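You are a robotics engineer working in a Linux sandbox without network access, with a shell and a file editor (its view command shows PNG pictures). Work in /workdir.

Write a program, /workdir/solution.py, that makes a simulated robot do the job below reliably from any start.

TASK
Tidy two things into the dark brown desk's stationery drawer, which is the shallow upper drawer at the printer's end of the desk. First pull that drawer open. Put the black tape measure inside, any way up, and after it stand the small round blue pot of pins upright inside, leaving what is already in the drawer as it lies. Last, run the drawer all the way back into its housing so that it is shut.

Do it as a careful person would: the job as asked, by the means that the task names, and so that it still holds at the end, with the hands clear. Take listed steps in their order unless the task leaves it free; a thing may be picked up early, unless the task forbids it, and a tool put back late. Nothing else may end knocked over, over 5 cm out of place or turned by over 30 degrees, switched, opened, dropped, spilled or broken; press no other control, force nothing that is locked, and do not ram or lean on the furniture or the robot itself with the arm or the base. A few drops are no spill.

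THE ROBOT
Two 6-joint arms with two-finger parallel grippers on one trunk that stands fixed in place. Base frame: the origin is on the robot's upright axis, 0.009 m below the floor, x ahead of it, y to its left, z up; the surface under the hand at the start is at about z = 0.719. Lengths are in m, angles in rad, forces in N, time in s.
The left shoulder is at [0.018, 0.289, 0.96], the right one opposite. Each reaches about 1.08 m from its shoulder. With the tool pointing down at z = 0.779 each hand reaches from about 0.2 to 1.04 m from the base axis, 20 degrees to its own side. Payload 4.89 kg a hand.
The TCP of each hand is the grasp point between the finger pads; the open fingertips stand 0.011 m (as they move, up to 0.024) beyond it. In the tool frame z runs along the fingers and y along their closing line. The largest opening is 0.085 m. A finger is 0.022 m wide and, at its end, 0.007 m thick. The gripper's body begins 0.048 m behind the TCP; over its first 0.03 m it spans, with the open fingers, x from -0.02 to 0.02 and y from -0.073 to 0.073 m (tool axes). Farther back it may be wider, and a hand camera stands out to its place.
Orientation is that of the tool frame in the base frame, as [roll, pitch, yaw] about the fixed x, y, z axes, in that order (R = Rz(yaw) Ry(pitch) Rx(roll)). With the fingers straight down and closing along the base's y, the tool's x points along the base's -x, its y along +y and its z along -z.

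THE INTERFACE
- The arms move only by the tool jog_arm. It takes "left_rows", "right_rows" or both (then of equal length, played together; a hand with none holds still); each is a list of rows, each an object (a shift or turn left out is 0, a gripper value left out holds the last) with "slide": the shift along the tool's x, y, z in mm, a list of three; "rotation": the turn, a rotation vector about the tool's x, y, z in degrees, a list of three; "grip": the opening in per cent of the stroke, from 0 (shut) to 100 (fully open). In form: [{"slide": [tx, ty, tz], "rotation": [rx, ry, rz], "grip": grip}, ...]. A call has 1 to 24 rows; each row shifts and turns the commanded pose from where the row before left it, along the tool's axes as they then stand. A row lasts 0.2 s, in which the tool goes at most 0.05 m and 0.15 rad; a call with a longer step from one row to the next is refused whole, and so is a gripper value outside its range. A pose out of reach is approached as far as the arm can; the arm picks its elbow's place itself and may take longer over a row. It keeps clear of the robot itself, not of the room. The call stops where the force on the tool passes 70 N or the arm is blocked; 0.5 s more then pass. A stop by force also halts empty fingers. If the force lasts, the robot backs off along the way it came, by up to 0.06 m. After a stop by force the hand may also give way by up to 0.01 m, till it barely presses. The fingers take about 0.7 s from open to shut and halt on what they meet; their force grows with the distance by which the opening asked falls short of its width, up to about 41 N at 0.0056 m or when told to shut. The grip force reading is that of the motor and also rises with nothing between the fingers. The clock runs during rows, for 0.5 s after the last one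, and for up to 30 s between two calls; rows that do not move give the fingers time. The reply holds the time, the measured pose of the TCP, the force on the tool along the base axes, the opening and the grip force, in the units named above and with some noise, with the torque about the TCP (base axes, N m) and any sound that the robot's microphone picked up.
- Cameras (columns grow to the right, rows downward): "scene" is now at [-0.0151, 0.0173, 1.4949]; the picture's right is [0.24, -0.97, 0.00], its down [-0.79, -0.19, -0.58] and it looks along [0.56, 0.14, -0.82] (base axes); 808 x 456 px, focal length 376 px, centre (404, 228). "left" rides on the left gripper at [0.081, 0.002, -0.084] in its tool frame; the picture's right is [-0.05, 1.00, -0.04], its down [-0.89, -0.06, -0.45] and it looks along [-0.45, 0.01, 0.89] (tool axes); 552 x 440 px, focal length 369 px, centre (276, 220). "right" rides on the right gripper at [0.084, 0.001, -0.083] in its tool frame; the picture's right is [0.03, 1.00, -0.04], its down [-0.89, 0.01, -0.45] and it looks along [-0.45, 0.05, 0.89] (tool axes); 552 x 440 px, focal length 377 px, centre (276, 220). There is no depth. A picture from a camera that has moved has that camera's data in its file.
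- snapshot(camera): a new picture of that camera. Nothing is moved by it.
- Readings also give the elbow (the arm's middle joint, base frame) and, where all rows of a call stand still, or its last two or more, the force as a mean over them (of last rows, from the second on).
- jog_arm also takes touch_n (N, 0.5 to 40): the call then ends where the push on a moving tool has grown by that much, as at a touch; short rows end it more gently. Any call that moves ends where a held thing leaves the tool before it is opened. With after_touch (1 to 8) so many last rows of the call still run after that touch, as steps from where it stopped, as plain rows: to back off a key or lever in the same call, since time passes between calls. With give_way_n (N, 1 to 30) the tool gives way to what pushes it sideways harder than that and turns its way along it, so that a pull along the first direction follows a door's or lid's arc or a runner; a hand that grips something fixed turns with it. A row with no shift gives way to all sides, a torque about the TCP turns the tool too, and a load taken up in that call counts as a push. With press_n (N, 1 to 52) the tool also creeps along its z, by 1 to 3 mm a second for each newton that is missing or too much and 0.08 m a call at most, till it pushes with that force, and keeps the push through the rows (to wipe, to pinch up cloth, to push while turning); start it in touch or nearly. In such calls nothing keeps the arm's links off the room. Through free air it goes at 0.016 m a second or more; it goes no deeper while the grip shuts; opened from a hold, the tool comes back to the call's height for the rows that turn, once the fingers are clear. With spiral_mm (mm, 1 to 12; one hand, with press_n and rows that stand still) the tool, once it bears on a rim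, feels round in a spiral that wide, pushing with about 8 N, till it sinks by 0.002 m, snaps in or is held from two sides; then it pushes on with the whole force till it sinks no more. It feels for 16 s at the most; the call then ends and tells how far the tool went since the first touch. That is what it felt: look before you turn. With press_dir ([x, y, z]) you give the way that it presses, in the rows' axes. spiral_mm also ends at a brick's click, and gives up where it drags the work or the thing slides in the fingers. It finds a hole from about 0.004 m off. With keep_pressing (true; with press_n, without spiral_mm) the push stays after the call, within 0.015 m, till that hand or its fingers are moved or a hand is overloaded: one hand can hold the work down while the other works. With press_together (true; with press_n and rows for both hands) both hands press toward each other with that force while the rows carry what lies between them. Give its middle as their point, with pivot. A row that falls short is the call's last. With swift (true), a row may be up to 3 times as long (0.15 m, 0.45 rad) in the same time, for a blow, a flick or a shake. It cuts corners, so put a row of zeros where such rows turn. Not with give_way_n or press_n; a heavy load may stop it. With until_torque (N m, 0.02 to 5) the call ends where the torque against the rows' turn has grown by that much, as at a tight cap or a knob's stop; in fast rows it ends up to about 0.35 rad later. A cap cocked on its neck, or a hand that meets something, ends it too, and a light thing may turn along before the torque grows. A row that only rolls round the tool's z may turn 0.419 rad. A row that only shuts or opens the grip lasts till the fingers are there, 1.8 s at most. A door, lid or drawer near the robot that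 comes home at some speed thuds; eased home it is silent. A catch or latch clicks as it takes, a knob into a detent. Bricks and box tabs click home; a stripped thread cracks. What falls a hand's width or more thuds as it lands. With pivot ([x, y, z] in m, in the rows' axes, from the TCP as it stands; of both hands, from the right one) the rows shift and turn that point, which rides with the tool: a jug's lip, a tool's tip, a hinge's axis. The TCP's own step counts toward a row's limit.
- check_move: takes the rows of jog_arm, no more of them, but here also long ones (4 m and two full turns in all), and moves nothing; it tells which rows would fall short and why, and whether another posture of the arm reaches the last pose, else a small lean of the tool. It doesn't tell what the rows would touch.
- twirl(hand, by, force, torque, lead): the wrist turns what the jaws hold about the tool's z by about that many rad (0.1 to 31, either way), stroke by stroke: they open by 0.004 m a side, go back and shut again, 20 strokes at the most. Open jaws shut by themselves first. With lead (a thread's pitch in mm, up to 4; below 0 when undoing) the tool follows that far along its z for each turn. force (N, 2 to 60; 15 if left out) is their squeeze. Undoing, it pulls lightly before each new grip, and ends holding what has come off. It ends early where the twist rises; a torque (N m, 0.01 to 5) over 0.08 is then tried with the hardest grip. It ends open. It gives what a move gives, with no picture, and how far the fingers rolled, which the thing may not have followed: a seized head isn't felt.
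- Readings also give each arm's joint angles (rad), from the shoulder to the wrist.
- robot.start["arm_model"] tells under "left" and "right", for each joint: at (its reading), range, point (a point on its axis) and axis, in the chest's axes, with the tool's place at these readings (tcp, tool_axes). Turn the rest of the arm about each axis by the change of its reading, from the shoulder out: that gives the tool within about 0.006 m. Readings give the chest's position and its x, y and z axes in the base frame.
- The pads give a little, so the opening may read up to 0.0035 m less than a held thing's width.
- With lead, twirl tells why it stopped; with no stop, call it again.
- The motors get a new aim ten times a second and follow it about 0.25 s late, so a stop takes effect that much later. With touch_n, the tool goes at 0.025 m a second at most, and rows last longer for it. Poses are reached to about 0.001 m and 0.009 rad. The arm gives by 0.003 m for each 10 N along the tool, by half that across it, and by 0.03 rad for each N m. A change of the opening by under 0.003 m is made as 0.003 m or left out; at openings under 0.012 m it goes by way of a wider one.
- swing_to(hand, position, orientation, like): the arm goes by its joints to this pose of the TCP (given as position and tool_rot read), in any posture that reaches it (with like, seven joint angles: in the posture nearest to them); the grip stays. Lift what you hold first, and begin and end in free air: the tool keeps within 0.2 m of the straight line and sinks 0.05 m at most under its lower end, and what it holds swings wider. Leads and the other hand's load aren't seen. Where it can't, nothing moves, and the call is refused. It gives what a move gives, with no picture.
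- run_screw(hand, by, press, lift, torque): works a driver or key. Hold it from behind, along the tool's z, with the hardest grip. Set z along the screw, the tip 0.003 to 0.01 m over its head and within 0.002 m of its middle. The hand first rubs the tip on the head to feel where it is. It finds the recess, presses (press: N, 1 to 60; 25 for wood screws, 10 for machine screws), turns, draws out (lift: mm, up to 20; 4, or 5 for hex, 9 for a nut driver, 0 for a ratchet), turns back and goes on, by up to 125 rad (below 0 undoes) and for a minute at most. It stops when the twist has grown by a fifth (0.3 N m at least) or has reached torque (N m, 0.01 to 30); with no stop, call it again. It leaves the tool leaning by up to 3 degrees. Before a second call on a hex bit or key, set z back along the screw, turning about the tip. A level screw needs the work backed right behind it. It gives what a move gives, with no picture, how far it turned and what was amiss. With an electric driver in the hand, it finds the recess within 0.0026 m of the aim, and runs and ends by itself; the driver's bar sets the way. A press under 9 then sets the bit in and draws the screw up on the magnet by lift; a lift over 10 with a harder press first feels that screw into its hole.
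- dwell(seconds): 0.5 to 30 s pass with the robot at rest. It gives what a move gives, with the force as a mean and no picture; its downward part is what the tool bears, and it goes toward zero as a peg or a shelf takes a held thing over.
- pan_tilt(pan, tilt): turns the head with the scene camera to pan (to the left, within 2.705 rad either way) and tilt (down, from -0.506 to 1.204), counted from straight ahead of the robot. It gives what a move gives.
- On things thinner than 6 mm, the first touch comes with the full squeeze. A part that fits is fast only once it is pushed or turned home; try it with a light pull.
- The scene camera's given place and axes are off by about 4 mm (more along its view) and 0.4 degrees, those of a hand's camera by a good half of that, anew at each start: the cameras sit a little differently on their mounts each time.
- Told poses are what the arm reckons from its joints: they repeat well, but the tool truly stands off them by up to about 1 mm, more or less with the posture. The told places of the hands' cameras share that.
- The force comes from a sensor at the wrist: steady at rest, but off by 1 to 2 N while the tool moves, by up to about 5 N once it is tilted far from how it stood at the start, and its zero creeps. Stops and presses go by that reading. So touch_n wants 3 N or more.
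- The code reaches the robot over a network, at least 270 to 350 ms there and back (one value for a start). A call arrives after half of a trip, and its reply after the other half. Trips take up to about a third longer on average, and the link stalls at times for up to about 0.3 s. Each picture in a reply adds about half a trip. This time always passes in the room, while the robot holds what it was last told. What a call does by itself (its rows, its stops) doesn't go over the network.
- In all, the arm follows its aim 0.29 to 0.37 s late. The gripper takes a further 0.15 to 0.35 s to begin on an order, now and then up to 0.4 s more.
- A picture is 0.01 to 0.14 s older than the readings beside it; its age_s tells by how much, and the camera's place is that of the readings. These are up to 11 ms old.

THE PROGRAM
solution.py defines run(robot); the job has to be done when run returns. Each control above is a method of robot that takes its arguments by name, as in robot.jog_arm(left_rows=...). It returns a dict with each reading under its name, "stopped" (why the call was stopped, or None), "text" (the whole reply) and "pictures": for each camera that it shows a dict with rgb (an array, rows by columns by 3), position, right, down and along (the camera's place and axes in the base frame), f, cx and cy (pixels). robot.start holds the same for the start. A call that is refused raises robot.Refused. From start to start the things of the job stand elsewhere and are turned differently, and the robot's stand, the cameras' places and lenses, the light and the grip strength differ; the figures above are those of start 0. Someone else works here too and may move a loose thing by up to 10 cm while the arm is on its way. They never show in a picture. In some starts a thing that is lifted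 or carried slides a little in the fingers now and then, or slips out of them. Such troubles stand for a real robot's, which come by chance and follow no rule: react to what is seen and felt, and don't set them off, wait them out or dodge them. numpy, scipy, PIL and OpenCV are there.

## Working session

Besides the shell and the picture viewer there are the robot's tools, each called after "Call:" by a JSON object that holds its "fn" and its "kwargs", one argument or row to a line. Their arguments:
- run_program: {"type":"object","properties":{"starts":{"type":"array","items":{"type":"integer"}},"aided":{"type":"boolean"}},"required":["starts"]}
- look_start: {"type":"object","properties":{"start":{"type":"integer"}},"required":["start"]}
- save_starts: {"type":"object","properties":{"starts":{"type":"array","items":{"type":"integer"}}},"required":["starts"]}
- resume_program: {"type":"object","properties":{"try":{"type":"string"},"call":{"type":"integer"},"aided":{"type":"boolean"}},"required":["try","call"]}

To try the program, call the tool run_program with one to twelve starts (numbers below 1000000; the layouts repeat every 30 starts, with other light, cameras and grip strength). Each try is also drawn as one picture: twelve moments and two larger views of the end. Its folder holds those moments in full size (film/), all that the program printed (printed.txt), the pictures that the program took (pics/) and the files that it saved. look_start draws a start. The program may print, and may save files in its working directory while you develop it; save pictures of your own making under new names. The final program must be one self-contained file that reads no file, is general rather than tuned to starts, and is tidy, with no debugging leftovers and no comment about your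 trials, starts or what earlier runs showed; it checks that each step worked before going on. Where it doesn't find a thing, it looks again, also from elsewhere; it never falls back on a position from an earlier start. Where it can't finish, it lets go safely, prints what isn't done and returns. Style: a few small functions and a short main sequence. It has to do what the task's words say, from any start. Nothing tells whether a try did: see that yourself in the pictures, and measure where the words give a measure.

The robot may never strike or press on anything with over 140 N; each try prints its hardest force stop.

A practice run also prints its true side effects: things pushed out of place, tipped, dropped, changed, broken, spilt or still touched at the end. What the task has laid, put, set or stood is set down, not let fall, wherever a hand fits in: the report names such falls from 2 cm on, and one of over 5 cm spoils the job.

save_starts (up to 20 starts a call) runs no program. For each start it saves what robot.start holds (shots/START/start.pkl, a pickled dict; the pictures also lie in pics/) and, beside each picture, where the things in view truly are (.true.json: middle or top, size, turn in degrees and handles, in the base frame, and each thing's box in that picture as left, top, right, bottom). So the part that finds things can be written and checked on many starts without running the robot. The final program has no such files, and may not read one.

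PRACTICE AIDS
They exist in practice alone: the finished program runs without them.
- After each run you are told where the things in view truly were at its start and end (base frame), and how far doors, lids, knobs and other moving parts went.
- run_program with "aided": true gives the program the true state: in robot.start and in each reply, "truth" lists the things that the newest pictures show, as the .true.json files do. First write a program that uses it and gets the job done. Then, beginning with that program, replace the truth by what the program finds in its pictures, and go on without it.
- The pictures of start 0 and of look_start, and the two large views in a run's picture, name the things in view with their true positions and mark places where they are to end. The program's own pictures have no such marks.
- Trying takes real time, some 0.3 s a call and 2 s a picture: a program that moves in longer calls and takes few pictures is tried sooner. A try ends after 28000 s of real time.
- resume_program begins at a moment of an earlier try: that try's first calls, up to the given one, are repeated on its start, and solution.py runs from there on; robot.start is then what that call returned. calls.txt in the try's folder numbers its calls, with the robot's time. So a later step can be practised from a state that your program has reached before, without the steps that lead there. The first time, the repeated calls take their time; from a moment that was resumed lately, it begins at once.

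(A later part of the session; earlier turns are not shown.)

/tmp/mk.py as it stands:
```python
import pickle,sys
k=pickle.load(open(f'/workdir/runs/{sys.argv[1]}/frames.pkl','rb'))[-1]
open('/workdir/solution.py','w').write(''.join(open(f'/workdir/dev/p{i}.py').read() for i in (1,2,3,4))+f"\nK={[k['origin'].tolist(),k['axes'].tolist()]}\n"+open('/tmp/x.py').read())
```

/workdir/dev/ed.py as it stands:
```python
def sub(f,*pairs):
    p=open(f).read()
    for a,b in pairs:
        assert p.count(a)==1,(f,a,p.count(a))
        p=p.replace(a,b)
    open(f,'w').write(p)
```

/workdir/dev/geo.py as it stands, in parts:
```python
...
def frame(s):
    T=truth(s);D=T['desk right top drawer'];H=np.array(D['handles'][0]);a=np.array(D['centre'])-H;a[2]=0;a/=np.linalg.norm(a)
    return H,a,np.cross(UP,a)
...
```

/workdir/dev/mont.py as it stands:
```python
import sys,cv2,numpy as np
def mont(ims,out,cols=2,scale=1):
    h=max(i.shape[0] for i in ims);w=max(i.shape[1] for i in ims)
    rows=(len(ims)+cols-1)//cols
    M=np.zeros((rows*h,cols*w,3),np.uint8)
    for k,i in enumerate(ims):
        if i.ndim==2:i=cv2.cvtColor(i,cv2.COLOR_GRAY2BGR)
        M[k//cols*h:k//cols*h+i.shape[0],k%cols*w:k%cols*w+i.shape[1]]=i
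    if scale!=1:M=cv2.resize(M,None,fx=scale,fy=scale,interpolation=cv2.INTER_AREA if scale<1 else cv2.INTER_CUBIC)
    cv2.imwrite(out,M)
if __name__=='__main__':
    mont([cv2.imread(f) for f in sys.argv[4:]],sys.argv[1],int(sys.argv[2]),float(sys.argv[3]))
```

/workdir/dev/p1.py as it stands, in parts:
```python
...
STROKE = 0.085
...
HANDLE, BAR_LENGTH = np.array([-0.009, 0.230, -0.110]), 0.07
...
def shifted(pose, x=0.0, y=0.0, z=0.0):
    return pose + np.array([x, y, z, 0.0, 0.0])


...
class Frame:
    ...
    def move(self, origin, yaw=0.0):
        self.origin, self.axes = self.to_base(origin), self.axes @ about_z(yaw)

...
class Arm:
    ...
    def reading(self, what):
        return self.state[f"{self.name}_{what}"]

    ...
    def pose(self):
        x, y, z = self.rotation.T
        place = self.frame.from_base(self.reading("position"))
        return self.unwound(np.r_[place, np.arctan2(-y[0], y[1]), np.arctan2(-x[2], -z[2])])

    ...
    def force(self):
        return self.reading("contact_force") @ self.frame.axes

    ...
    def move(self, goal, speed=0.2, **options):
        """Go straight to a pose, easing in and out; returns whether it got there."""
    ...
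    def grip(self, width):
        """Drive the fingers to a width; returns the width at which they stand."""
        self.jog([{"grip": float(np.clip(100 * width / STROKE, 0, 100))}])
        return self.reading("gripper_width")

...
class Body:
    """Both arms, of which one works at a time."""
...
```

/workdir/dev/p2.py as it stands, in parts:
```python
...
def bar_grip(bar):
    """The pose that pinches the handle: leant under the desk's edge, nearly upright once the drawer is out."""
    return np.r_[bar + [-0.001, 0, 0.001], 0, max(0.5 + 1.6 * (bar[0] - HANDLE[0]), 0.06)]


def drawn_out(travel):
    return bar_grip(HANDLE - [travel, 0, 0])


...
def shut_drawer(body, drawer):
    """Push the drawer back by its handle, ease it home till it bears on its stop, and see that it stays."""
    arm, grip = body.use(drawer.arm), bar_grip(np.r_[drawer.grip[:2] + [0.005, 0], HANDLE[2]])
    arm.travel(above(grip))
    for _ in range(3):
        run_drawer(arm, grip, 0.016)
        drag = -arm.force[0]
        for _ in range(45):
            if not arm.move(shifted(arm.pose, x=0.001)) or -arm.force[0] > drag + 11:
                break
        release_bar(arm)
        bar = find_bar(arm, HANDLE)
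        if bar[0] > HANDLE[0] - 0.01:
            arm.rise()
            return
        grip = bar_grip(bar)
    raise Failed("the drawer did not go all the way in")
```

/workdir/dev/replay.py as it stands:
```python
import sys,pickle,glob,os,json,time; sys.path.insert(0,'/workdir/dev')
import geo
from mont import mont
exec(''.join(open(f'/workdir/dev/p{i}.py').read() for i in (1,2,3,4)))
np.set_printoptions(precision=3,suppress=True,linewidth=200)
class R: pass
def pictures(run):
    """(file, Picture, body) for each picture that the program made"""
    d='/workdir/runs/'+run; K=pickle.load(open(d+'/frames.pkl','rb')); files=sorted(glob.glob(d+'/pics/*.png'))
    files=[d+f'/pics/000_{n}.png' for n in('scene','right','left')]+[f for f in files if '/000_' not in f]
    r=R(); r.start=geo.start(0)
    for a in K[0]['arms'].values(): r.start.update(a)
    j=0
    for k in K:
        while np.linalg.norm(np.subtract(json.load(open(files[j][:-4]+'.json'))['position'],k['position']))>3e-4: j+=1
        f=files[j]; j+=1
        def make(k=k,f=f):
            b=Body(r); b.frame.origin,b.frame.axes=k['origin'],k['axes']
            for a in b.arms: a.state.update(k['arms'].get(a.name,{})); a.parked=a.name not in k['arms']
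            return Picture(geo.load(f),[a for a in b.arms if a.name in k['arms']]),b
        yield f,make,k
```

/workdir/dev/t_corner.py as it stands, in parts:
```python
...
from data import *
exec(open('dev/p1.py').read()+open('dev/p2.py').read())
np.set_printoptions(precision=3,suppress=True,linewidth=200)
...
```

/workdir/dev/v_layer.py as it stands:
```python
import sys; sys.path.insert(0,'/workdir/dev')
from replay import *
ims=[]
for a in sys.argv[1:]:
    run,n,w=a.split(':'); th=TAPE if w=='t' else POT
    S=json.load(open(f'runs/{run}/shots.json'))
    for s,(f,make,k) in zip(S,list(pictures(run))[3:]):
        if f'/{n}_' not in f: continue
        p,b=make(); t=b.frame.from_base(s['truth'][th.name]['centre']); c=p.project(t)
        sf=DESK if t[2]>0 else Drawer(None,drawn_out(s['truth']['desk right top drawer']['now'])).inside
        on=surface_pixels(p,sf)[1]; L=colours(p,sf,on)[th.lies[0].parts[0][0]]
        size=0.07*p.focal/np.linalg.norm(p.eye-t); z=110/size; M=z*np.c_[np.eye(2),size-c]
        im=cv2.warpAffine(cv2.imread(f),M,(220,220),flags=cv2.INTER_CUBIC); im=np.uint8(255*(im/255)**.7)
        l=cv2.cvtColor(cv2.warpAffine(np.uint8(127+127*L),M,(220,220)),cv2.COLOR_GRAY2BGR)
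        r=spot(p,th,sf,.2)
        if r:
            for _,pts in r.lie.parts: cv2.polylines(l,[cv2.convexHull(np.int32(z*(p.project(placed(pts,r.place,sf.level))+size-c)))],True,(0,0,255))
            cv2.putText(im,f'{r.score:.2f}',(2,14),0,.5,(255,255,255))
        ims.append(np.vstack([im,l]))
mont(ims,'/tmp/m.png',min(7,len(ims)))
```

Call:
{"fn": "run_program", "kwargs": {
  "starts": [93,33,17,88,23,167],
  "aided": true
}}

```text
start 93: the program ran to its end; ended at 253 s after 115 calls; force stops 1, the hardest at 70 N; side effects: none; picture: runs/024_start93/film.png
truly, at the start (base frame, m): desk right top drawer middle [0.9, 0.252, 0.561], slid to 0.0 (shut 0.0, open 0.38); tape measure middle [1.036, 0.695, 0.747], turned -144.0 degrees; pot of pins middle [1.025, 0.401, 0.736], turned -44.0 degrees
truly, at the end (base frame, m): desk right top drawer middle [0.898, 0.252, 0.561], slid to 0.0025 (shut 0.0, open 0.38); tape measure middle [0.923, 0.233, 0.568], turned -141.0 degrees; pot of pins middle [0.866, 0.149, 0.557], turned 149.0 degrees; eraser middle [0.776, 0.256, 0.541], turned -55.0 degrees; sticky notes middle [0.773, 0.165, 0.54], turned -96.0 degrees; desk right writing slide middle [0.93, 0.248, 0.665], slid to 0.0 (shut 0.0, open 0.3); calculator middle [0.824, 0.362, 0.545], turned -100.0 degrees; usb stick middle [0.845, 0.237, 0.539], turned -79.0 degrees
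truly, parts that move: desk right top drawer slides from 0 (shut) to 380 (open) mm: 0 at the start, 0 to 325.9 on the way, 2.5 at the end; desk right writing slide slides from 0 (shut) to 300 (open) mm: 0 at the start, 0 to 0 on the way, 0 at the end; desk right file drawer slides from 0 (shut) to 400 (open) mm: 0 at the start, 0 to 0 on the way, 0 at the end; stapler arm turns from 0 (shut) to 9 (open) degrees: -0 at the start, -0 to -0 on the way, -0 at the end; desk lamp head turns from -20 (shut) to 30 (open) degrees: 0.3 at the start, 0.3 to 0.3 on the way, 0.3 at the end
Done: both things are in the drawer, and it is shut. take:1l carry:1 take:1l carry:1 22 pics

start 33: the program ran to its end; ended at 260 s after 117 calls; force stops 0; side effects: none; picture: runs/024_start33/film.png
truly, at the start (base frame, m): desk right top drawer middle [0.9, 0.252, 0.561], slid to 0.0 (shut 0.0, open 0.38); tape measure middle [1.036, 0.695, 0.748], turned -144.0 degrees; pot of pins middle [1.025, 0.401, 0.737], turned -44.0 degrees; office chair seat middle [0.272, 0.845, 0.748], turned to -0.0 degrees (shut 0.0, open 360.0)
truly, at the end (base frame, m): desk right top drawer middle [0.896, 0.252, 0.561], slid to 0.0039 (shut 0.0, open 0.38); tape measure middle [0.917, 0.242, 0.569], turned -142.0 degrees; pot of pins middle [0.875, 0.13, 0.558], turned -78.0 degrees; eraser middle [0.775, 0.256, 0.541], turned -55.0 degrees; sticky notes middle [0.772, 0.165, 0.54], turned -96.0 degrees; calculator middle [0.823, 0.362, 0.545], turned -100.0 degrees; desk right writing slide middle [0.93, 0.248, 0.665], slid to 0.0 (shut 0.0, open 0.3); usb stick middle [0.844, 0.237, 0.54], turned -79.0 degrees
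truly, parts that move: desk right top drawer slides from 0 (shut) to 380 (open) mm: 0 at the start, 0 to 301.7 on the way, 3.9 at the end; office chair seat turns from 0 (shut) to 360 (open) degrees: -0 at the start, -0 to -0 on the way, -0 at the end; desk right writing slide slides from 0 (shut) to 300 (open) mm: 0 at the start, 0 to 0 on the way, 0 at the end; desk right file drawer slides from 0 (shut) to 400 (open) mm: 0 at the start, 0 to 0 on the way, 0 at the end; stapler arm turns from 0 (shut) to 9 (open) degrees: -0 at the start, -0 to -0 on the way, -0 at the end; desk lamp power switch turns from 0 (shut) to 18 (open) degrees: -0 at the start, -0 to -0 on the way, -0 at the end
Done: both things are in the drawer, and it is shut. take:1l carry:1 take:1l carry:1 22 pics

start 17: the program ran to its end; ended at 125 s after 54 calls; force stops 0; side effects: none; picture: runs/024_start17/film.png
truly, at the start (base frame, m): desk right top drawer middle [0.742, -0.286, 0.563], slid to 0.0 (shut 0.0, open 0.38); tape measure middle [0.9, -0.38, 0.75], turned 96.0 degrees; pot of pins middle [1.037, -0.35, 0.739], turned -175.0 degrees; copy holder middle [0.682, -0.597, 1.02], turned -174.0 degrees; desk right writing slide middle [0.745, -0.316, 0.667], slid to 0.0 (shut 0.0, open 0.3)
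truly, at the end (base frame, m): desk right top drawer middle [0.7, 0.081, 0.563], slid to 0.3699 (shut 0.0, open 0.38); tape measure middle [0.946, -0.367, 0.732], turned 94.0 degrees; inside of the desk right top drawer top [0.707, 0.026, 0.537], turned -174.0 degrees; pot of pins middle [1.037, -0.35, 0.739], turned -175.0 degrees
truly, parts that move: desk right top drawer slides from 0 (shut) to 380 (open) mm: 0 at the start, 0 to 369.9 on the way, 369.9 at the end; desk right writing slide slides from 0 (shut) to 300 (open) mm: 0 at the start, 0 to 0 on the way, 0 at the end; desk right file drawer slides from 0 (shut) to 400 (open) mm: 0 at the start, 0 to 0 on the way, 0 at the end
Stopped, as the tape measure could not be put in the drawer. Not done: put the tape measure in, stand the pot of pins in, shut the drawer. take:1r carry:0 16 pics

start 88: the program ran to its end; ended at 258 s after 114 calls; force stops 0; side effects: none; picture: runs/024_start88/film.png
truly, at the start (base frame, m): desk right top drawer middle [0.743, -0.319, 0.564], slid to 0.0 (shut 0.0, open 0.38); tape measure middle [1.067, -0.329, 0.751], turned 72.0 degrees; pot of pins middle [0.752, -0.173, 0.74], turned 32.0 degrees; copy holder middle [0.672, -0.627, 1.021], turned -176.0 degrees; stapler arm middle [0.725, -0.595, 0.758], turned to -0.0 degrees (shut 0.0, open 9.0); desk right writing slide middle [0.745, -0.349, 0.668], slid to 0.0 (shut 0.0, open 0.3); stapler middle [0.726, -0.596, 0.733], turned 146.0 degrees
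truly, at the end (base frame, m): desk right top drawer middle [0.743, -0.319, 0.564], slid to 0.0005 (shut 0.0, open 0.38); desk right writing slide middle [0.745, -0.349, 0.668], slid to 0.0 (shut 0.0, open 0.3)
truly, parts that move: desk right top drawer slides from 0 (shut) to 380 (open) mm: 0 at the start, 0 to 366 on the way, 0.5 at the end; stapler arm turns from 0 (shut) to 9 (open) degrees: -0 at the start, -0 to -0 on the way, -0 at the end; desk right writing slide slides from 0 (shut) to 300 (open) mm: 0 at the start, 0 to 0 on the way, 0 at the end; desk right file drawer slides from 0 (shut) to 400 (open) mm: -0 at the start, -0 to -0 on the way, -0 at the end
Done: both things are in the drawer, and it is shut. take:1r carry:1 take:1r carry:1 21 pics

start 23: the program ran to its end; ended at 280 s after 128 calls; force stops 0; side effects: none; picture: runs/024_start23/film.png
truly, at the start (base frame, m): desk right top drawer middle [0.665, -0.317, 0.55], slid to 0.0 (shut 0.0, open 0.38); tape measure middle [1.078, -0.358, 0.736], turned -29.0 degrees; pot of pins middle [0.862, -0.341, 0.725], turned 125.0 degrees; copy holder middle [0.596, -0.626, 1.007], turned -175.0 degrees; stapler arm middle [0.65, -0.635, 0.744], turned to -0.0 degrees (shut 0.0, open 9.0); stapler middle [0.652, -0.635, 0.719], turned 155.0 degrees; file folder middle [0.773, -0.766, 0.98], turned -175.0 degrees; file folder middle [0.796, -0.764, 0.986], turned -175.0 degrees; file folder middle [0.819, -0.762, 0.985], turned -175.0 degrees; computer mouse middle [0.878, -0.642, 0.722], turned 164.0 degrees; file folder middle [0.842, -0.76, 0.984], turned -175.0 degrees; file folder middle [0.865, -0.758, 0.985], turned -175.0 degrees; file folder middle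 [0.887, -0.756, 0.985], turned -175.0 degrees
truly, at the end (base frame, m): desk right top drawer middle [0.665, -0.317, 0.55], slid to 0.0001 (shut 0.0, open 0.38); tape measure middle [0.697, -0.38, 0.557], turned -70.0 degrees; desk right writing slide middle [0.668, -0.347, 0.654], slid to 0.0 (shut 0.0, open 0.3)
truly, parts that move: desk right top drawer slides from 0 (shut) to 380 (open) mm: 0 at the start, 0 to 363.5 on the way, 0.1 at the end; stapler arm turns from 0 (shut) to 9 (open) degrees: -0 at the start, -0 to -0 on the way, -0 at the end; desk right writing slide slides from 0 (shut) to 300 (open) mm: 0 at the start, 0 to 0 on the way, 0 at the end; desk right file drawer slides from 0 (shut) to 400 (open) mm: 0 at the start, 0 to 0 on the way, 0 at the end; desk lamp head turns from -20 (shut) to 30 (open) degrees: 0.3 at the start, 0.3 to 0.3 on the way, 0.3 at the end
Done: both things are in the drawer, and it is shut. take:1r carry:1 take:0r take:1r carry:1 24 pics

start 167: the program ran to its end; ended at 254 s after 110 calls; force stops 0; side effects: none; picture: runs/024_start167/film.png
truly, at the start (base frame, m): desk right top drawer middle [0.742, -0.286, 0.549], slid to 0.0 (shut 0.0, open 0.38); tape measure middle [0.9, -0.38, 0.735], turned 96.0 degrees; pot of pins middle [1.037, -0.35, 0.724], turned -175.0 degrees; copy holder middle [0.682, -0.597, 1.006], turned -174.0 degrees; desk right writing slide middle [0.745, -0.316, 0.653], slid to 0.0 (shut 0.0, open 0.3); stapler middle [0.728, -0.659, 0.718], turned -159.0 degrees; file folder middle [0.886, -0.729, 0.986], turned -174.0 degrees; file folder middle [0.909, -0.726, 0.984], turned -174.0 degrees; felt pen middle [1.086, -0.5, 0.953], turned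 68.0 degrees; file folder middle [0.932, -0.723, 0.983], turned -174.0 degrees
truly, at the end (base frame, m): desk right top drawer middle [0.742, -0.284, 0.549], slid to 0.0024 (shut 0.0, open 0.38); desk right writing slide middle [0.745, -0.316, 0.653], slid to 0.0 (shut 0.0, open 0.3)
truly, parts that move: desk right top drawer slides from 0 (shut) to 380 (open) mm: 0 at the start, 0 to 365.8 on the way, 2.4 at the end; desk right writing slide slides from 0 (shut) to 300 (open) mm: 0 at the start, 0 to 0 on the way, 0 at the end; desk right file drawer slides from 0 (shut) to 400 (open) mm: 0 at the start, 0 to 0 on the way, 0 at the end
Done: both things are in the drawer, and it is shut. take:1r carry:1 take:1r carry:1 21 pics
```

```bash
cd /workdir && python3 dev/rep.py 024
```

```text
024_start17 corr[ 0.02 -0.03  0.06] ex[0.85] bar[(2, 0.82)] w0.0695 g37 F12/12 tb2
     T.74 T.84 T.77 [T r l-0.5 w0.035] <F> T.87L T- T.81L T.72
    !  94.3 r move<bring<carry 17 p[0.8565, -0.3389, 0.8321] F[-0.5, -0.1, 1.5] w0.0 g29.1 stopped in row 5 (right hand): the held thing left the tool; the commanded pose is now the measured one 
    !! Stopped, as the tape measure could not be put in the drawer. Not done: put the tape measure in, stand the pot of pins in, shut the drawer.
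024_start23 corr[ 0.03 -0.03  0.09] ex[0.83] bar[(-1, 0.81), (-1, 0.8)] w0.0693 g42 F15/27 tb4
     T- T.85 T.87 T.89 [T r l-0.6 w0.035] <T> Td.81 Td.8 P.82 P.9 P.64 [F r l-0.1 w0.040] P.84 P.85 P.78 [T r l-0.3 w0.040] <T> Pd.85 Pd.86
024_start33 corr[ 0.09 -0.03  0.16] ex[0.83, 0.8] bar[(4, 0.78), (1, 0.77)] w0.0691 g39 F14/30 tb4
     T- T.91 T.86 T.73 [T l l-0.6 w0.035] <T> Td.87 Td.85 P.87 P.79 P.88 [T l l0.3 w0.040] <T> Pd.86 Pd.86
024_start88 corr[ 0.02 -0.01  0.08] ex[0.88] bar[(-2, 0.79), (-2, 0.81)] w0.0691 g38 F10/22 tb4
     T- T.95 T.78 T.76 [T r l-0.6 w0.070] <T> Td.87 Td.89 P.63 P.93 P.7 [T r l0.0 w0.040] <T> Pd.89 Pd.89
024_start93 corr[ 0.06 -0.02  0.1 ] ex[0.84, 0.81] bar[(0, 0.83), (-2, 0.83)] w0.0695 g21 F16/19 tb4
     T- T.91 T.79 T.88 [T l l-0.6 w0.035] <T> Td.85 Td.83 P.89 P.73 P.69 [T l l-0.3 w0.040] <T> Pd.88 Pd.88
    !  240.8 r move<shut_drawer 1 p[0.6712, 0.277, 0.6025] F[-1.6, -0.6, 0.2] w0.0695 g20.6 stopped in row 1 (right hand): the force on the tool passed its limit at 70 N (the readings are from after the stop); the commanded pose is now 
024_start167 corr[ 0.05 -0.    0.06] ex[0.88, 0.86] bar[(0, 0.82), (-2, 0.82)] w0.0692 g40 F14/32 tb4
     T.71 T.89 T.85 [T r l-0.5 w0.035] <T> Td.88 Td.87 P.79 P.94 P.94 [T r l-0.6 w0.040] <T> Pd.87 Pd.87
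```

```bash
cd /workdir && for s in 93 33 167 88; do echo $s; grep -A22 "move<run_drawer<shut" runs/024_start$s/log.txt | grep -v "snap\|find_bar\|##" | cut -c1-130; done; grep "## spot\|## take" runs/024_start17/log.txt
```

```text
93
  213.3 r move<run_drawer<shut_drawer 20 p[0.6452, 0.2799, 0.6028] F[-17.3, -0.9, -0.5] w0.0695 g20.7   
  214.4 r move<shut_drawer 1 p[0.6471, 0.2796, 0.6027] F[-17.1, -2.8, -0.1] w0.0695 g21.3   
  215.7 r move<shut_drawer 1 p[0.648, 0.2795, 0.6027] F[-17.6, -2.4, -0.7] w0.0695 g21.1   
  216.8 r move<shut_drawer 1 p[0.6484, 0.2795, 0.6028] F[-17.7, -2.3, -0.5] w0.0695 g20.7   
  217.9 r move<shut_drawer 1 p[0.6496, 0.2793, 0.6028] F[-17.5, -2.6, -0.6] w0.0695 g20.4   
  219.0 r move<shut_drawer 1 p[0.6512, 0.2793, 0.6027] F[-17.5, -2.6, -0.2] w0.0695 g21.4   
  220.2 r move<shut_drawer 1 p[0.6517, 0.2792, 0.6027] F[-17.3, -2.3, -0.4] w0.0695 g20.2   
  221.3 r move<shut_drawer 1 p[0.653, 0.279, 0.6028] F[-17.5, -1.1, -0.3] w0.0695 g20.7   
  222.4 r move<shut_drawer 1 p[0.6532, 0.2789, 0.6028] F[-17.3, -1.5, -0.3] w0.0695 g20.7   
  223.5 r move<shut_drawer 1 p[0.6547, 0.2788, 0.6027] F[-15.9, -0.8, -0.5] w0.0695 g20.8   
  224.6 r move<shut_drawer 1 p[0.6565, 0.2785, 0.6026] F[-17.5, -1.3, 0.0] w0.0695 g20.1   
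  225.8 r move<shut_drawer 1 p[0.6569, 0.2785, 0.6025] F[-17.5, -0.8, -0.2] w0.0695 g20.7   
  226.9 r move<shut_drawer 1 p[0.6585, 0.2784, 0.6024] F[-17.2, -0.8, -0.1] w0.0695 g20.7   
  228.0 r move<shut_drawer 1 p[0.6591, 0.2782, 0.6026] F[-17.1, -0.6, -0.1] w0.0695 g21.3   
  229.1 r move<shut_drawer 1 p[0.6599, 0.2782, 0.6024] F[-17.4, -1.4, -0.2] w0.0695 g21.1   
  230.2 r move<shut_drawer 1 p[0.6612, 0.2781, 0.6024] F[-17.2, -1.0, -0.2] w0.0695 g20.1   
  231.3 r move<shut_drawer 1 p[0.662, 0.2778, 0.6025] F[-17.0, -0.7, -0.3] w0.0695 g20.7   
  232.4 r move<shut_drawer 1 p[0.6634, 0.2777, 0.6023] F[-17.3, -0.8, -0.3] w0.0695 g20.4   
  233.6 r move<shut_drawer 1 p[0.6642, 0.2776, 0.6022] F[-17.3, -0.7, -0.3] w0.0695 g21.0   
  234.6 r move<shut_drawer 1 p[0.6649, 0.2776, 0.6023] F[-17.3, -0.7, -0.6] w0.0695 g21.2   
  235.7 r move<shut_drawer 1 p[0.6658, 0.2777, 0.6022] F[-17.2, -0.7, -0.3] w0.0695 g20.8   
  236.9 r move<shut_drawer 1 p[0.6676, 0.2772, 0.602] F[-17.8, -1.6, 0.2] w0.0695 g20.8   
  238.0 r move<shut_drawer 1 p[0.6684, 0.2773, 0.6023] F[-18.5, -1.0, -0.5] w0.0695 g21.1   
33
  221.0 r move<run_drawer<shut_drawer 18 p[0.6469, 0.2805, 0.607] F[-12.5, 0.0, -1.3] w0.0691 g36.9   
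  222.1 r move<shut_drawer 1 p[0.6469, 0.2803, 0.6055] F[-8.4, 8.4, -0.8] w0.0691 g38.1   
  223.2 r move<shut_drawer 1 p[0.6471, 0.2804, 0.6034] F[-9.6, 8.8, -2.0] w0.0696 g38.2   
  224.3 r move<shut_drawer 1 p[0.6476, 0.2803, 0.6034] F[-11.3, 5.9, -1.4] w0.0696 g37.5   
  225.4 r move<shut_drawer 1 p[0.6479, 0.2802, 0.6032] F[-11.5, 6.3, -2.4] w0.0696 g38.0   
  226.6 r move<shut_drawer 1 p[0.6492, 0.2799, 0.6032] F[-11.6, 3.8, -1.4] w0.0696 g37.8   
  227.8 r move<shut_drawer 1 p[0.6504, 0.2799, 0.6027] F[-11.3, 7.6, -5.0] w0.0696 g38.0   
  228.9 r move<shut_drawer 1 p[0.6523, 0.2795, 0.6028] F[-11.0, 7.1, -4.4] w0.0696 g38.1   
  230.2 r move<shut_drawer 1 p[0.6535, 0.2794, 0.6032] F[-10.8, 3.7, -5.3] w0.0696 g38.4   
  231.5 r move<shut_drawer 1 p[0.6548, 0.2795, 0.6035] F[-12.4, 2.4, -4.5] w0.0696 g37.8   
  232.7 r move<shut_drawer 1 p[0.6555, 0.2793, 0.6035] F[-12.9, -0.2, -3.6] w0.0696 g38.3   
  233.8 r move<shut_drawer 1 p[0.657, 0.2789, 0.6037] F[-10.4, 3.6, -3.3] w0.0696 g38.1   
  234.9 r move<shut_drawer 1 p[0.6572, 0.2789, 0.6037] F[-12.0, 0.6, -4.0] w0.0696 g38.4   
  236.0 r move<shut_drawer 1 p[0.658, 0.2789, 0.6037] F[-11.0, 5.8, -1.7] w0.0696 g38.5   
  237.1 r move<shut_drawer 1 p[0.6585, 0.2789, 0.6037] F[-10.9, 7.0, -2.8] w0.0696 g38.2   
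  238.2 r move<shut_drawer 1 p[0.6602, 0.2789, 0.6036] F[-11.4, 5.3, -2.6] w0.0696 g38.7   
  239.4 r move<shut_drawer 1 p[0.6611, 0.2785, 0.6035] F[-11.4, 8.1, -4.0] w0.0696 g37.9   
  240.5 r move<shut_drawer 1 p[0.6621, 0.2787, 0.6038] F[-11.7, 3.5, -6.3] w0.0696 g38.2   
  241.6 r move<shut_drawer 1 p[0.6632, 0.2785, 0.604] F[-10.4, 7.4, -4.2] w0.0696 g38.6   
  242.7 r move<shut_drawer 1 p[0.6641, 0.2784, 0.6041] F[-11.8, 2.6, -4.5] w0.0696 g38.8   
  243.8 r move<shut_drawer 1 p[0.6654, 0.278, 0.604] F[-10.5, 4.0, -4.1] w0.0696 g38.5   
  244.9 r move<shut_drawer 1 p[0.6666, 0.278, 0.6038] F[-11.0, 5.2, -3.0] w0.0696 g38.7   
  246.1 r move<shut_drawer 1 p[0.6668, 0.278, 0.6038] F[-9.9, 4.2, -4.2] w0.0696 g38.7   
167
  214.5 l move<run_drawer<shut_drawer 22 p[0.7135, -0.0351, 0.5912] F[-6.4, 12.7, -0.8] w0.0692 g38.5   
  215.7 l move<shut_drawer 1 p[0.7136, -0.0358, 0.5906] F[-2.3, 13.1, -3.5] w0.0696 g38.6   
  216.9 l move<shut_drawer 1 p[0.7138, -0.0364, 0.5892] F[-1.6, 13.1, -0.5] w0.0696 g38.8   
  218.2 l move<shut_drawer 1 p[0.7139, -0.037, 0.5891] F[-1.4, 12.8, -1.4] w0.0696 g39.3   
  219.4 l move<shut_drawer 1 p[0.7141, -0.0387, 0.5895] F[-0.7, 13.1, -0.5] w0.0696 g39.4   
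  220.6 l move<shut_drawer 1 p[0.7142, -0.0397, 0.5896] F[-3.7, 11.6, -2.5] w0.0696 g39.4   
  221.9 l move<shut_drawer 1 p[0.7142, -0.0412, 0.5897] F[-2.7, 12.9, -0.8] w0.0696 g39.0   
  223.2 l move<shut_drawer 1 p[0.7143, -0.0423, 0.59] F[-5.0, 11.5, -0.5] w0.0696 g39.1   
  224.3 l move<shut_drawer 1 p[0.7147, -0.0434, 0.59] F[-4.5, 12.9, -0.4] w0.0696 g38.9   
  225.6 l move<shut_drawer 1 p[0.7147, -0.0437, 0.5901] F[-5.5, 12.8, -0.3] w0.0696 g39.4   
  226.9 l move<shut_drawer 1 p[0.7148, -0.0451, 0.5902] F[-6.0, 12.3, -0.6] w0.0696 g38.6   
  228.1 l move<shut_drawer 1 p[0.715, -0.0464, 0.5903] F[-2.4, 13.1, -1.0] w0.0696 g39.2   
  229.3 l move<shut_drawer 1 p[0.715, -0.0467, 0.5904] F[-2.4, 13.1, -0.5] w0.0696 g39.5   
  230.7 l move<shut_drawer 1 p[0.7151, -0.0477, 0.5901] F[-3.0, 13.0, -0.9] w0.0696 g39.2   
  231.8 l move<shut_drawer 1 p[0.7152, -0.0486, 0.5901] F[-1.5, 12.4, -1.1] w0.0696 g39.5   
  233.1 l move<shut_drawer 1 p[0.7155, -0.0496, 0.59] F[-5.5, 12.0, -1.2] w0.0696 g39.3   
  234.3 l move<shut_drawer 1 p[0.7153, -0.0509, 0.5902] F[-6.3, 11.3, -1.4] w0.0696 g39.2   
  235.5 l move<shut_drawer 1 p[0.7155, -0.0517, 0.5904] F[-5.8, 12.1, -1.5] w0.0696 g39.1   
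  236.9 l move<shut_drawer 1 p[0.7156, -0.0525, 0.5905] F[-3.8, 13.2, -0.7] w0.0696 g39.6   
  238.1 l move<shut_drawer 1 p[0.7159, -0.0535, 0.5905] F[-4.3, 12.5, -0.6] w0.0696 g38.7   
  239.4 l move<shut_drawer 1 p[0.716, -0.0554, 0.5906] F[3.2, 14.7, -7.9] w0.0696 g39.5   
  240.7 l move<shut_drawer 1 p[0.716, -0.057, 0.5912] F[-12.5, 28.4, 5.9] w0.0696 g39.3   
  242.8 l grip<release_bar<shut_drawer 1 p[0.716, -0.0571, 0.592] F[0.1, 0.1, -0.8] w0.0848 g0.0   
88
  214.8 l move<run_drawer<shut_drawer 22 p[0.7235, -0.0681, 0.606] F[-3.2, 9.4, 0.3] w0.0691 g35.0   
  216.2 l move<shut_drawer 1 p[0.7236, -0.0688, 0.6062] F[2.6, 6.7, 0.0] w0.0697 g36.0   
  217.5 l move<shut_drawer 1 p[0.7236, -0.0694, 0.6054] F[0.0, 10.0, 0.3] w0.0697 g36.4   
  218.7 l move<shut_drawer 1 p[0.7236, -0.0707, 0.6054] F[2.3, 10.4, 0.5] w0.0697 g36.1   
  220.0 l move<shut_drawer 1 p[0.7236, -0.071, 0.6054] F[2.4, 10.4, 0.5] w0.0697 g36.2   
  221.2 l move<shut_drawer 1 p[0.7238, -0.0722, 0.6053] F[2.3, 10.2, 0.2] w0.0697 g36.2   
  222.4 l move<shut_drawer 1 p[0.724, -0.0736, 0.6053] F[0.8, 10.0, 0.0] w0.0697 g36.1   
  223.6 l move<shut_drawer 1 p[0.724, -0.0742, 0.6054] F[-1.6, 9.7, -0.1] w0.0697 g36.0   
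  224.8 l move<shut_drawer 1 p[0.7242, -0.0762, 0.605] F[-3.7, 9.0, 0.0] w0.0697 g36.9   
  226.0 l move<shut_drawer 1 p[0.7241, -0.0772, 0.6053] F[1.1, 9.9, 0.6] w0.0697 g36.4   
  227.3 l move<shut_drawer 1 p[0.7244, -0.0776, 0.6057] F[1.3, 9.0, 0.1] w0.0697 g36.7   
  228.5 l move<shut_drawer 1 p[0.7243, -0.0787, 0.6057] F[-1.3, 9.4, 0.1] w0.0697 g36.0   
  229.7 l move<shut_drawer 1 p[0.7242, -0.0795, 0.6056] F[-0.4, 9.3, 0.5] w0.0697 g36.8   
  230.9 l move<shut_drawer 1 p[0.7245, -0.0802, 0.6055] F[-1.3, 9.3, -0.2] w0.0697 g36.6   
  232.1 l move<shut_drawer 1 p[0.7246, -0.0816, 0.6056] F[-1.3, 9.3, 0.0] w0.0697 g36.3   
  233.2 l move<shut_drawer 1 p[0.7246, -0.082, 0.6056] F[-0.3, 9.2, 0.0] w0.0697 g36.7   
  234.6 l move<shut_drawer 1 p[0.7243, -0.0833, 0.6055] F[1.5, 9.1, -0.2] w0.0697 g36.7   
  235.8 l move<shut_drawer 1 p[0.7248, -0.0846, 0.6057] F[1.0, 9.3, 0.3] w0.0697 g36.9   
  237.0 l move<shut_drawer 1 p[0.7248, -0.085, 0.6058] F[1.1, 9.3, 0.0] w0.0697 g36.5   
  238.3 l move<shut_drawer 1 p[0.7251, -0.0867, 0.6058] F[4.1, 9.0, 0.3] w0.0697 g36.8   
  239.5 l move<shut_drawer 1 p[0.725, -0.0877, 0.6062] F[-2.6, 9.2, 0.2] w0.0697 g36.6   
  240.7 l move<shut_drawer 1 p[0.7251, -0.0881, 0.6064] F[3.9, 11.0, 0.7] w0.0697 g36.2   
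  241.9 l move<shut_drawer 1 p[0.7251, -0.0882, 0.6066] F[-3.7, 14.9, -0.2] w0.0697 g36.7   
## spot tape measure desk (0.74, 0, array([0.336, 0.369, 0.11 ])) true [0.335 0.371 0.034] yaw 96.0 tilt 1 err [ 0.833 -1.935]
## spot tape measure desk (0.84, 0, array([ 0.335,  0.372, -0.025])) true [0.335 0.371 0.034] yaw 96.0 tilt 1 err [-0.808  0.741]
## spot tape measure desk (0.77, 0, array([0.334, 0.372, 3.115])) true [0.335 0.371 0.034] yaw 96.0 tilt 1 err [-1.663  0.269]
## take True right [ 0.331  0.372  0.04   3.116 -0.5  ] 0.035
## spot tape measure desk (0.87, 1, array([ 0.329,  0.422, -0.065])) true [0.328 0.418 0.016] yaw 94.0 tilt 90 err [1.023 3.769]
## spot tape measure desk None true [0.328 0.418 0.016] yaw 94.0 tilt 90 err 
## spot tape measure desk (0.81, 1, array([ 0.329,  0.423, -0.001])) true [0.328 0.418 0.016] yaw 94.0 tilt 90 err [1.035 4.319]
## spot tape measure desk (0.72, 0, array([0.353, 0.409, 1.495])) true [0.328 0.418 0.016] yaw 94.0 tilt 90 err [25.365 -9.578]
```

```bash
cd /workdir && for s in 93 33; do echo $s; grep -B5 -A2 "grip<release_bar<shut" runs/024_start$s/log.txt | cut -c1-330; done; grep "235.5" runs/024_start167/calls.txt; grep "235.7" runs/024_start93/calls.txt;  grep "242.7" runs/024_start33/calls.txt; cat > /tmp/x.py <<'E'

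def run(robot):
    body=Body(robot); k=K
    body.frame.origin,body.frame.axes=np.array(k[0]),np.array(k[1])
    R=min(body.arms,key=lambda a:a.pose[2])
    def rep(t): print(t,(R.pose*1000).round(1),R.force.round(1),R.reading('ft_torque'),[t['now'] for t in R.state['truth'] if t['name']=='desk right top drawer'],[l[:90] for l in R.state['text'].split('\n') if 'leant' in l or 'stopped' in l or 'sound' in l or 'hear' in l])
    np.set_printoptions(suppress=True,linewidth=200)
    rep('start')
    for i in range(12):
        ok=R.move(shifted(R.pose,x=0.001)); rep(i)
        if not ok or -R.force[0]>28: break
    R.grip(STROKE); rep('open')
    R.move(shifted(R.pose, x=-0.012, z=0.035)); rep('away')
E
python3 /tmp/mk.py 024_start167
```

```text
93
  235.7 r move<shut_drawer 1 p[0.6658, 0.2777, 0.6022] F[-17.2, -0.7, -0.3] w0.0695 g20.8   
  236.9 r move<shut_drawer 1 p[0.6676, 0.2772, 0.602] F[-17.8, -1.6, 0.2] w0.0695 g20.8   
  238.0 r move<shut_drawer 1 p[0.6684, 0.2773, 0.6023] F[-18.5, -1.0, -0.5] w0.0695 g21.1   
  239.1 r move<shut_drawer 1 p[0.6707, 0.2771, 0.6023] F[-15.7, -1.7, -0.7] w0.0695 g21.2   
  240.8 r move<shut_drawer 1 p[0.6712, 0.277, 0.6025] F[-1.6, -0.6, 0.2] w0.0695 g20.6 stopped in row 1 (right hand): the force on the tool passed its limit at 70 N (the readings are from after the stop); the commanded pose is now the measured one  {'stops so far': '1, the hardest at 70 N'}
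  242.5 r grip<release_bar<shut_drawer 1 p[0.6716, 0.2768, 0.6024] F[-0.7, 0.8, -0.5] w0.0851 g0.2   {'stops so far': '1, the hardest at 70 N'}
  243.8 r move<release_bar<shut_drawer 2 p[0.6592, 0.2784, 0.6374] F[-0.5, 1.0, -0.8] w0.0851 g0.1   {'stops so far': '1, the hardest at 70 N'}
  246.6 r move<find_bar<shut_drawer 9 p[0.594, 0.2787, 0.8426] F[0.0, 0.4, -0.6] w0.0851 g0.1   {'stops so far': '1, the hardest at 70 N'}
33
  242.7 r move<shut_drawer 1 p[0.6641, 0.2784, 0.6041] F[-11.8, 2.6, -4.5] w0.0696 g38.8   
  243.8 r move<shut_drawer 1 p[0.6654, 0.278, 0.604] F[-10.5, 4.0, -4.1] w0.0696 g38.5   
  244.9 r move<shut_drawer 1 p[0.6666, 0.278, 0.6038] F[-11.0, 5.2, -3.0] w0.0696 g38.7   
  246.1 r move<shut_drawer 1 p[0.6668, 0.278, 0.6038] F[-9.9, 4.2, -4.2] w0.0696 g38.7   
  247.2 r move<shut_drawer 1 p[0.6688, 0.2776, 0.6039] F[-29.3, -3.7, -0.6] w0.0696 g38.5   
  249.6 r grip<release_bar<shut_drawer 1 p[0.6701, 0.2776, 0.6053] F[1.5, -0.1, -1.5] w0.0847 g0.0   
  250.9 r move<release_bar<shut_drawer 2 p[0.6624, 0.2779, 0.6447] F[1.7, 0.4, -1.7] w0.0847 g0.1   
  253.4 r move<find_bar<shut_drawer 8 p[0.594, 0.2882, 0.8471] F[0.4, -1.0, -0.5] w0.0847 g0.0   
99 235.5 s jog_arm
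104 235.7 s jog_arm
106 242.7 s jog_arm
```

Call:
{"fn": "resume_program", "kwargs": {
  "try": "024_start167",
  "call": 99,
  "aided": true
}}

```text
start 167: the program ran to its end; ended at 244 s after 6 calls; force stops 0; side effects: none; picture: runs/025_start167/film.png
truly, at the start (base frame, m): desk right top drawer middle [0.742, -0.286, 0.549], slid to 0.0 (shut 0.0, open 0.38); tape measure middle [0.9, -0.38, 0.735], turned 96.0 degrees; pot of pins middle [1.037, -0.35, 0.724], turned -175.0 degrees; copy holder middle [0.682, -0.597, 1.006], turned -174.0 degrees; desk right writing slide middle [0.745, -0.316, 0.653], slid to 0.0 (shut 0.0, open 0.3); stapler middle [0.728, -0.659, 0.718], turned -159.0 degrees; file folder middle [0.886, -0.729, 0.986], turned -174.0 degrees; file folder middle [0.909, -0.726, 0.984], turned -174.0 degrees; felt pen middle [1.086, -0.5, 0.953], turned 68.0 degrees; file folder middle [0.932, -0.723, 0.983], turned -174.0 degrees
truly, at the end (base frame, m): desk right top drawer middle [0.742, -0.284, 0.549], slid to 0.0024 (shut 0.0, open 0.38); desk right writing slide middle [0.745, -0.316, 0.653], slid to 0.0 (shut 0.0, open 0.3); desk right file drawer middle [0.741, -0.274, 0.324], slid to 0.0 (shut 0.0, open 0.4)
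truly, parts that move: desk right top drawer slides from 0 (shut) to 380 (open) mm: 0 at the start, 0 to 365.8 on the way, 2.4 at the end; desk right writing slide slides from 0 (shut) to 300 (open) mm: 0 at the start, 0 to 0 on the way, 0 at the end; desk right file drawer slides from 0 (shut) to 400 (open) mm: 0 at the start, 0 to 0 on the way, 0 at the end
start [ -14.3  225.2 -110.7  -13.3  468. ] [-12.7  -4.4  -1.5] [0.02, -0.72, 0.81] [0.0082] []
0 [ -13.4  225.  -110.7  -12.3  468. ] [-13.6  -2.2  -0.7] [0.03, -0.04, 0.7] [0.0073] []
1 [ -12.2  225.1 -110.7  -11.3  469. ] [-12.9  -2.8  -0.6] [-0.03, 0.01, 0.2] [0.0062] []
2 [ -10.3  225.  -110.7  -10.8  487. ] [-14.2   4.9  -7.9] [-0.14, 0.94, 0.0] [0.0042] []
3 [  -8.9  225.  -109.9  -15.4  503. ] [-29.7  -9.1   5.9] [-4.45, -0.9, 0.9] [0.0024] []
open [  -8.7  225.2 -109.3  -17.8  505. ] [-0.1  0.1 -0.8] [-0.04, -0.04, 0.01] [0.0024] []
away [-15.7 225.5 -73.2 -26.7 478. ] [ 0.1  0.2 -1.3] [-0.05, -0.02, 0.01] [0.0024] []
```

```bash
cd /workdir && cat > /tmp/e.py <<'E'
import sys; sys.path.insert(0,'dev')
from ed import sub
sub('dev/p2.py',("max(0.5 + 1.6 * (bar[0] - HANDLE[0]), 0.06)]","np.interp(HANDLE[0] - bar[0], (0.04, 0.28), (0.64, 0.06))]"),
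('''        drag = -arm.force[0]
        for _ in range(45):
            if not arm.move(shifted(arm.pose, x=0.001)) or -arm.force[0] > drag + 11:
                break
''','''        arm.move(shifted(arm.pose, x=0.04), speed=0.006, touch_n=14)
'''))
E
python3 /tmp/e.py; grep "travel<shut" runs/024_start167/log.txt runs/024_start93/log.txt | cut -c1-80; cat > /tmp/x.py <<'E'

def run(robot):
    body=Body(robot); k=K
    body.frame.origin,body.frame.axes=np.array(k[0]),np.array(k[1])
    R=min(body.arms,key=lambda a:a.pose[2])
    def rep(t): print(t,(R.pose*1000).round(1),R.force.round(1),R.reading('ft_torque'),[t['now'] for t in R.state['truth'] if t['name']=='desk right top drawer'],[l[:90] for l in R.state['text'].split('\n') if 'leant' in l or 'stopped' in l or 'sound' in l or 'hear' in l])
    np.set_printoptions(suppress=True,linewidth=200)
    R.move(np.where([1, 0, 0, 0, 1], drawn_out(.1), R.pose), speed=0.12, give_way_n=6); rep('out')
    R.move(np.where([1, 0, 0, 0, 1], drawn_out(.016), R.pose), speed=0.12, give_way_n=6); rep('start')
    R.move(shifted(R.pose, x=0.04), speed=0.006, touch_n=14); rep('home')
    R.grip(STROKE); rep('open')
    R.move(shifted(R.pose, x=-0.012, z=0.035)); rep('away')
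E
python3 /tmp/mk.py 024_start167
```

```text
runs/024_start167/log.txt:  200.2 l move<travel<shut_drawer 24 p[0.6698, 0.305, 
runs/024_start167/log.txt:  201.6 l move<travel<shut_drawer 2 p[0.6744, 0.3058, 
runs/024_start93/log.txt:  198.2 r move<travel<shut_drawer 24 p[0.3683, 0.094, 0
runs/024_start93/log.txt:  201.8 r move<travel<shut_drawer 13 p[0.3398, 0.3135, 
```

Call:
{"fn": "resume_program", "kwargs": {
  "try": "024_start167",
  "call": 99,
  "aided": true
}}

```text
start 167: the program ran to its end; ended at 253 s after 6 calls; force stops 0; side effects: none; picture: runs/026_start167/film.png
truly, at the start (base frame, m): desk right top drawer middle [0.742, -0.286, 0.549], slid to 0.0 (shut 0.0, open 0.38); tape measure middle [0.9, -0.38, 0.735], turned 96.0 degrees; pot of pins middle [1.037, -0.35, 0.724], turned -175.0 degrees; copy holder middle [0.682, -0.597, 1.006], turned -174.0 degrees; desk right writing slide middle [0.745, -0.316, 0.653], slid to 0.0 (shut 0.0, open 0.3); stapler middle [0.728, -0.659, 0.718], turned -159.0 degrees; file folder middle [0.886, -0.729, 0.986], turned -174.0 degrees; file folder middle [0.909, -0.726, 0.984], turned -174.0 degrees; felt pen middle [1.086, -0.5, 0.953], turned 68.0 degrees; file folder middle [0.932, -0.723, 0.983], turned -174.0 degrees
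truly, at the end (base frame, m): desk right top drawer middle [0.742, -0.286, 0.549], slid to 0.0 (shut 0.0, open 0.38); desk right file drawer middle [0.741, -0.274, 0.324], slid to 0.0 (shut 0.0, open 0.4)
truly, parts that move: desk right top drawer slides from 0 (shut) to 380 (open) mm: 0 at the start, 0 to 93.5 on the way, 0 at the end; desk right writing slide slides from 0 (shut) to 300 (open) mm: 0 at the start, 0 to 0 on the way, 0 at the end; desk right file drawer slides from 0 (shut) to 400 (open) mm: 0 at the start, 0 to 0 on the way, 0 at the end
out [-100.   225.3 -110.5  -15.8  501. ] [13.1 -1.  -0.2] [0.07, 0.15, -0.17] [0.0935] []
start [ -35.3  225.2 -110.5   -5.2  628.1] [-13.4  -5.3  -0.7] [0.26, 0.41, 0.09] [0.0283] []
home [  -7.2  225.1 -110.3   -4.5  633. ] [-1.3 -1.4 -1.3] [-0.13, 0.76, -0.54] [-0.0] ['stopped in row 15 (left hand): the force on the tool changed by as much as was asked; the ']
open [  -7.4  225.1 -110.2   -9.3  633. ] [ 0.3 -0.  -1. ] [-0.02, -0.05, 0.04] [0.0] []
away [-19.5 225.8 -72.7 -16.  644.1] [ 0.1  0.4 -0.9] [-0.05, -0.02, -0.01] [0.0] []
```

```bash
cd /workdir && ls runs/024_start17/pics/*.png | tail -4; python3 dev/v_layer.py $(ls runs/024_start17/pics/*.png | tail -4 | sed 's/.*pics\/\([0-9]*\)_.*/024_start17:\1:t/'); python3 dev/mont.py /tmp/m2.png 2 1 /tmp/m.png $(ls runs/024_start17/pics/*.png | tail -1)
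```

```text
runs/024_start17/pics/063_right.png
runs/024_start17/pics/065_right.png
runs/024_start17/pics/068_right.png
runs/024_start17/pics/070_right.png
```

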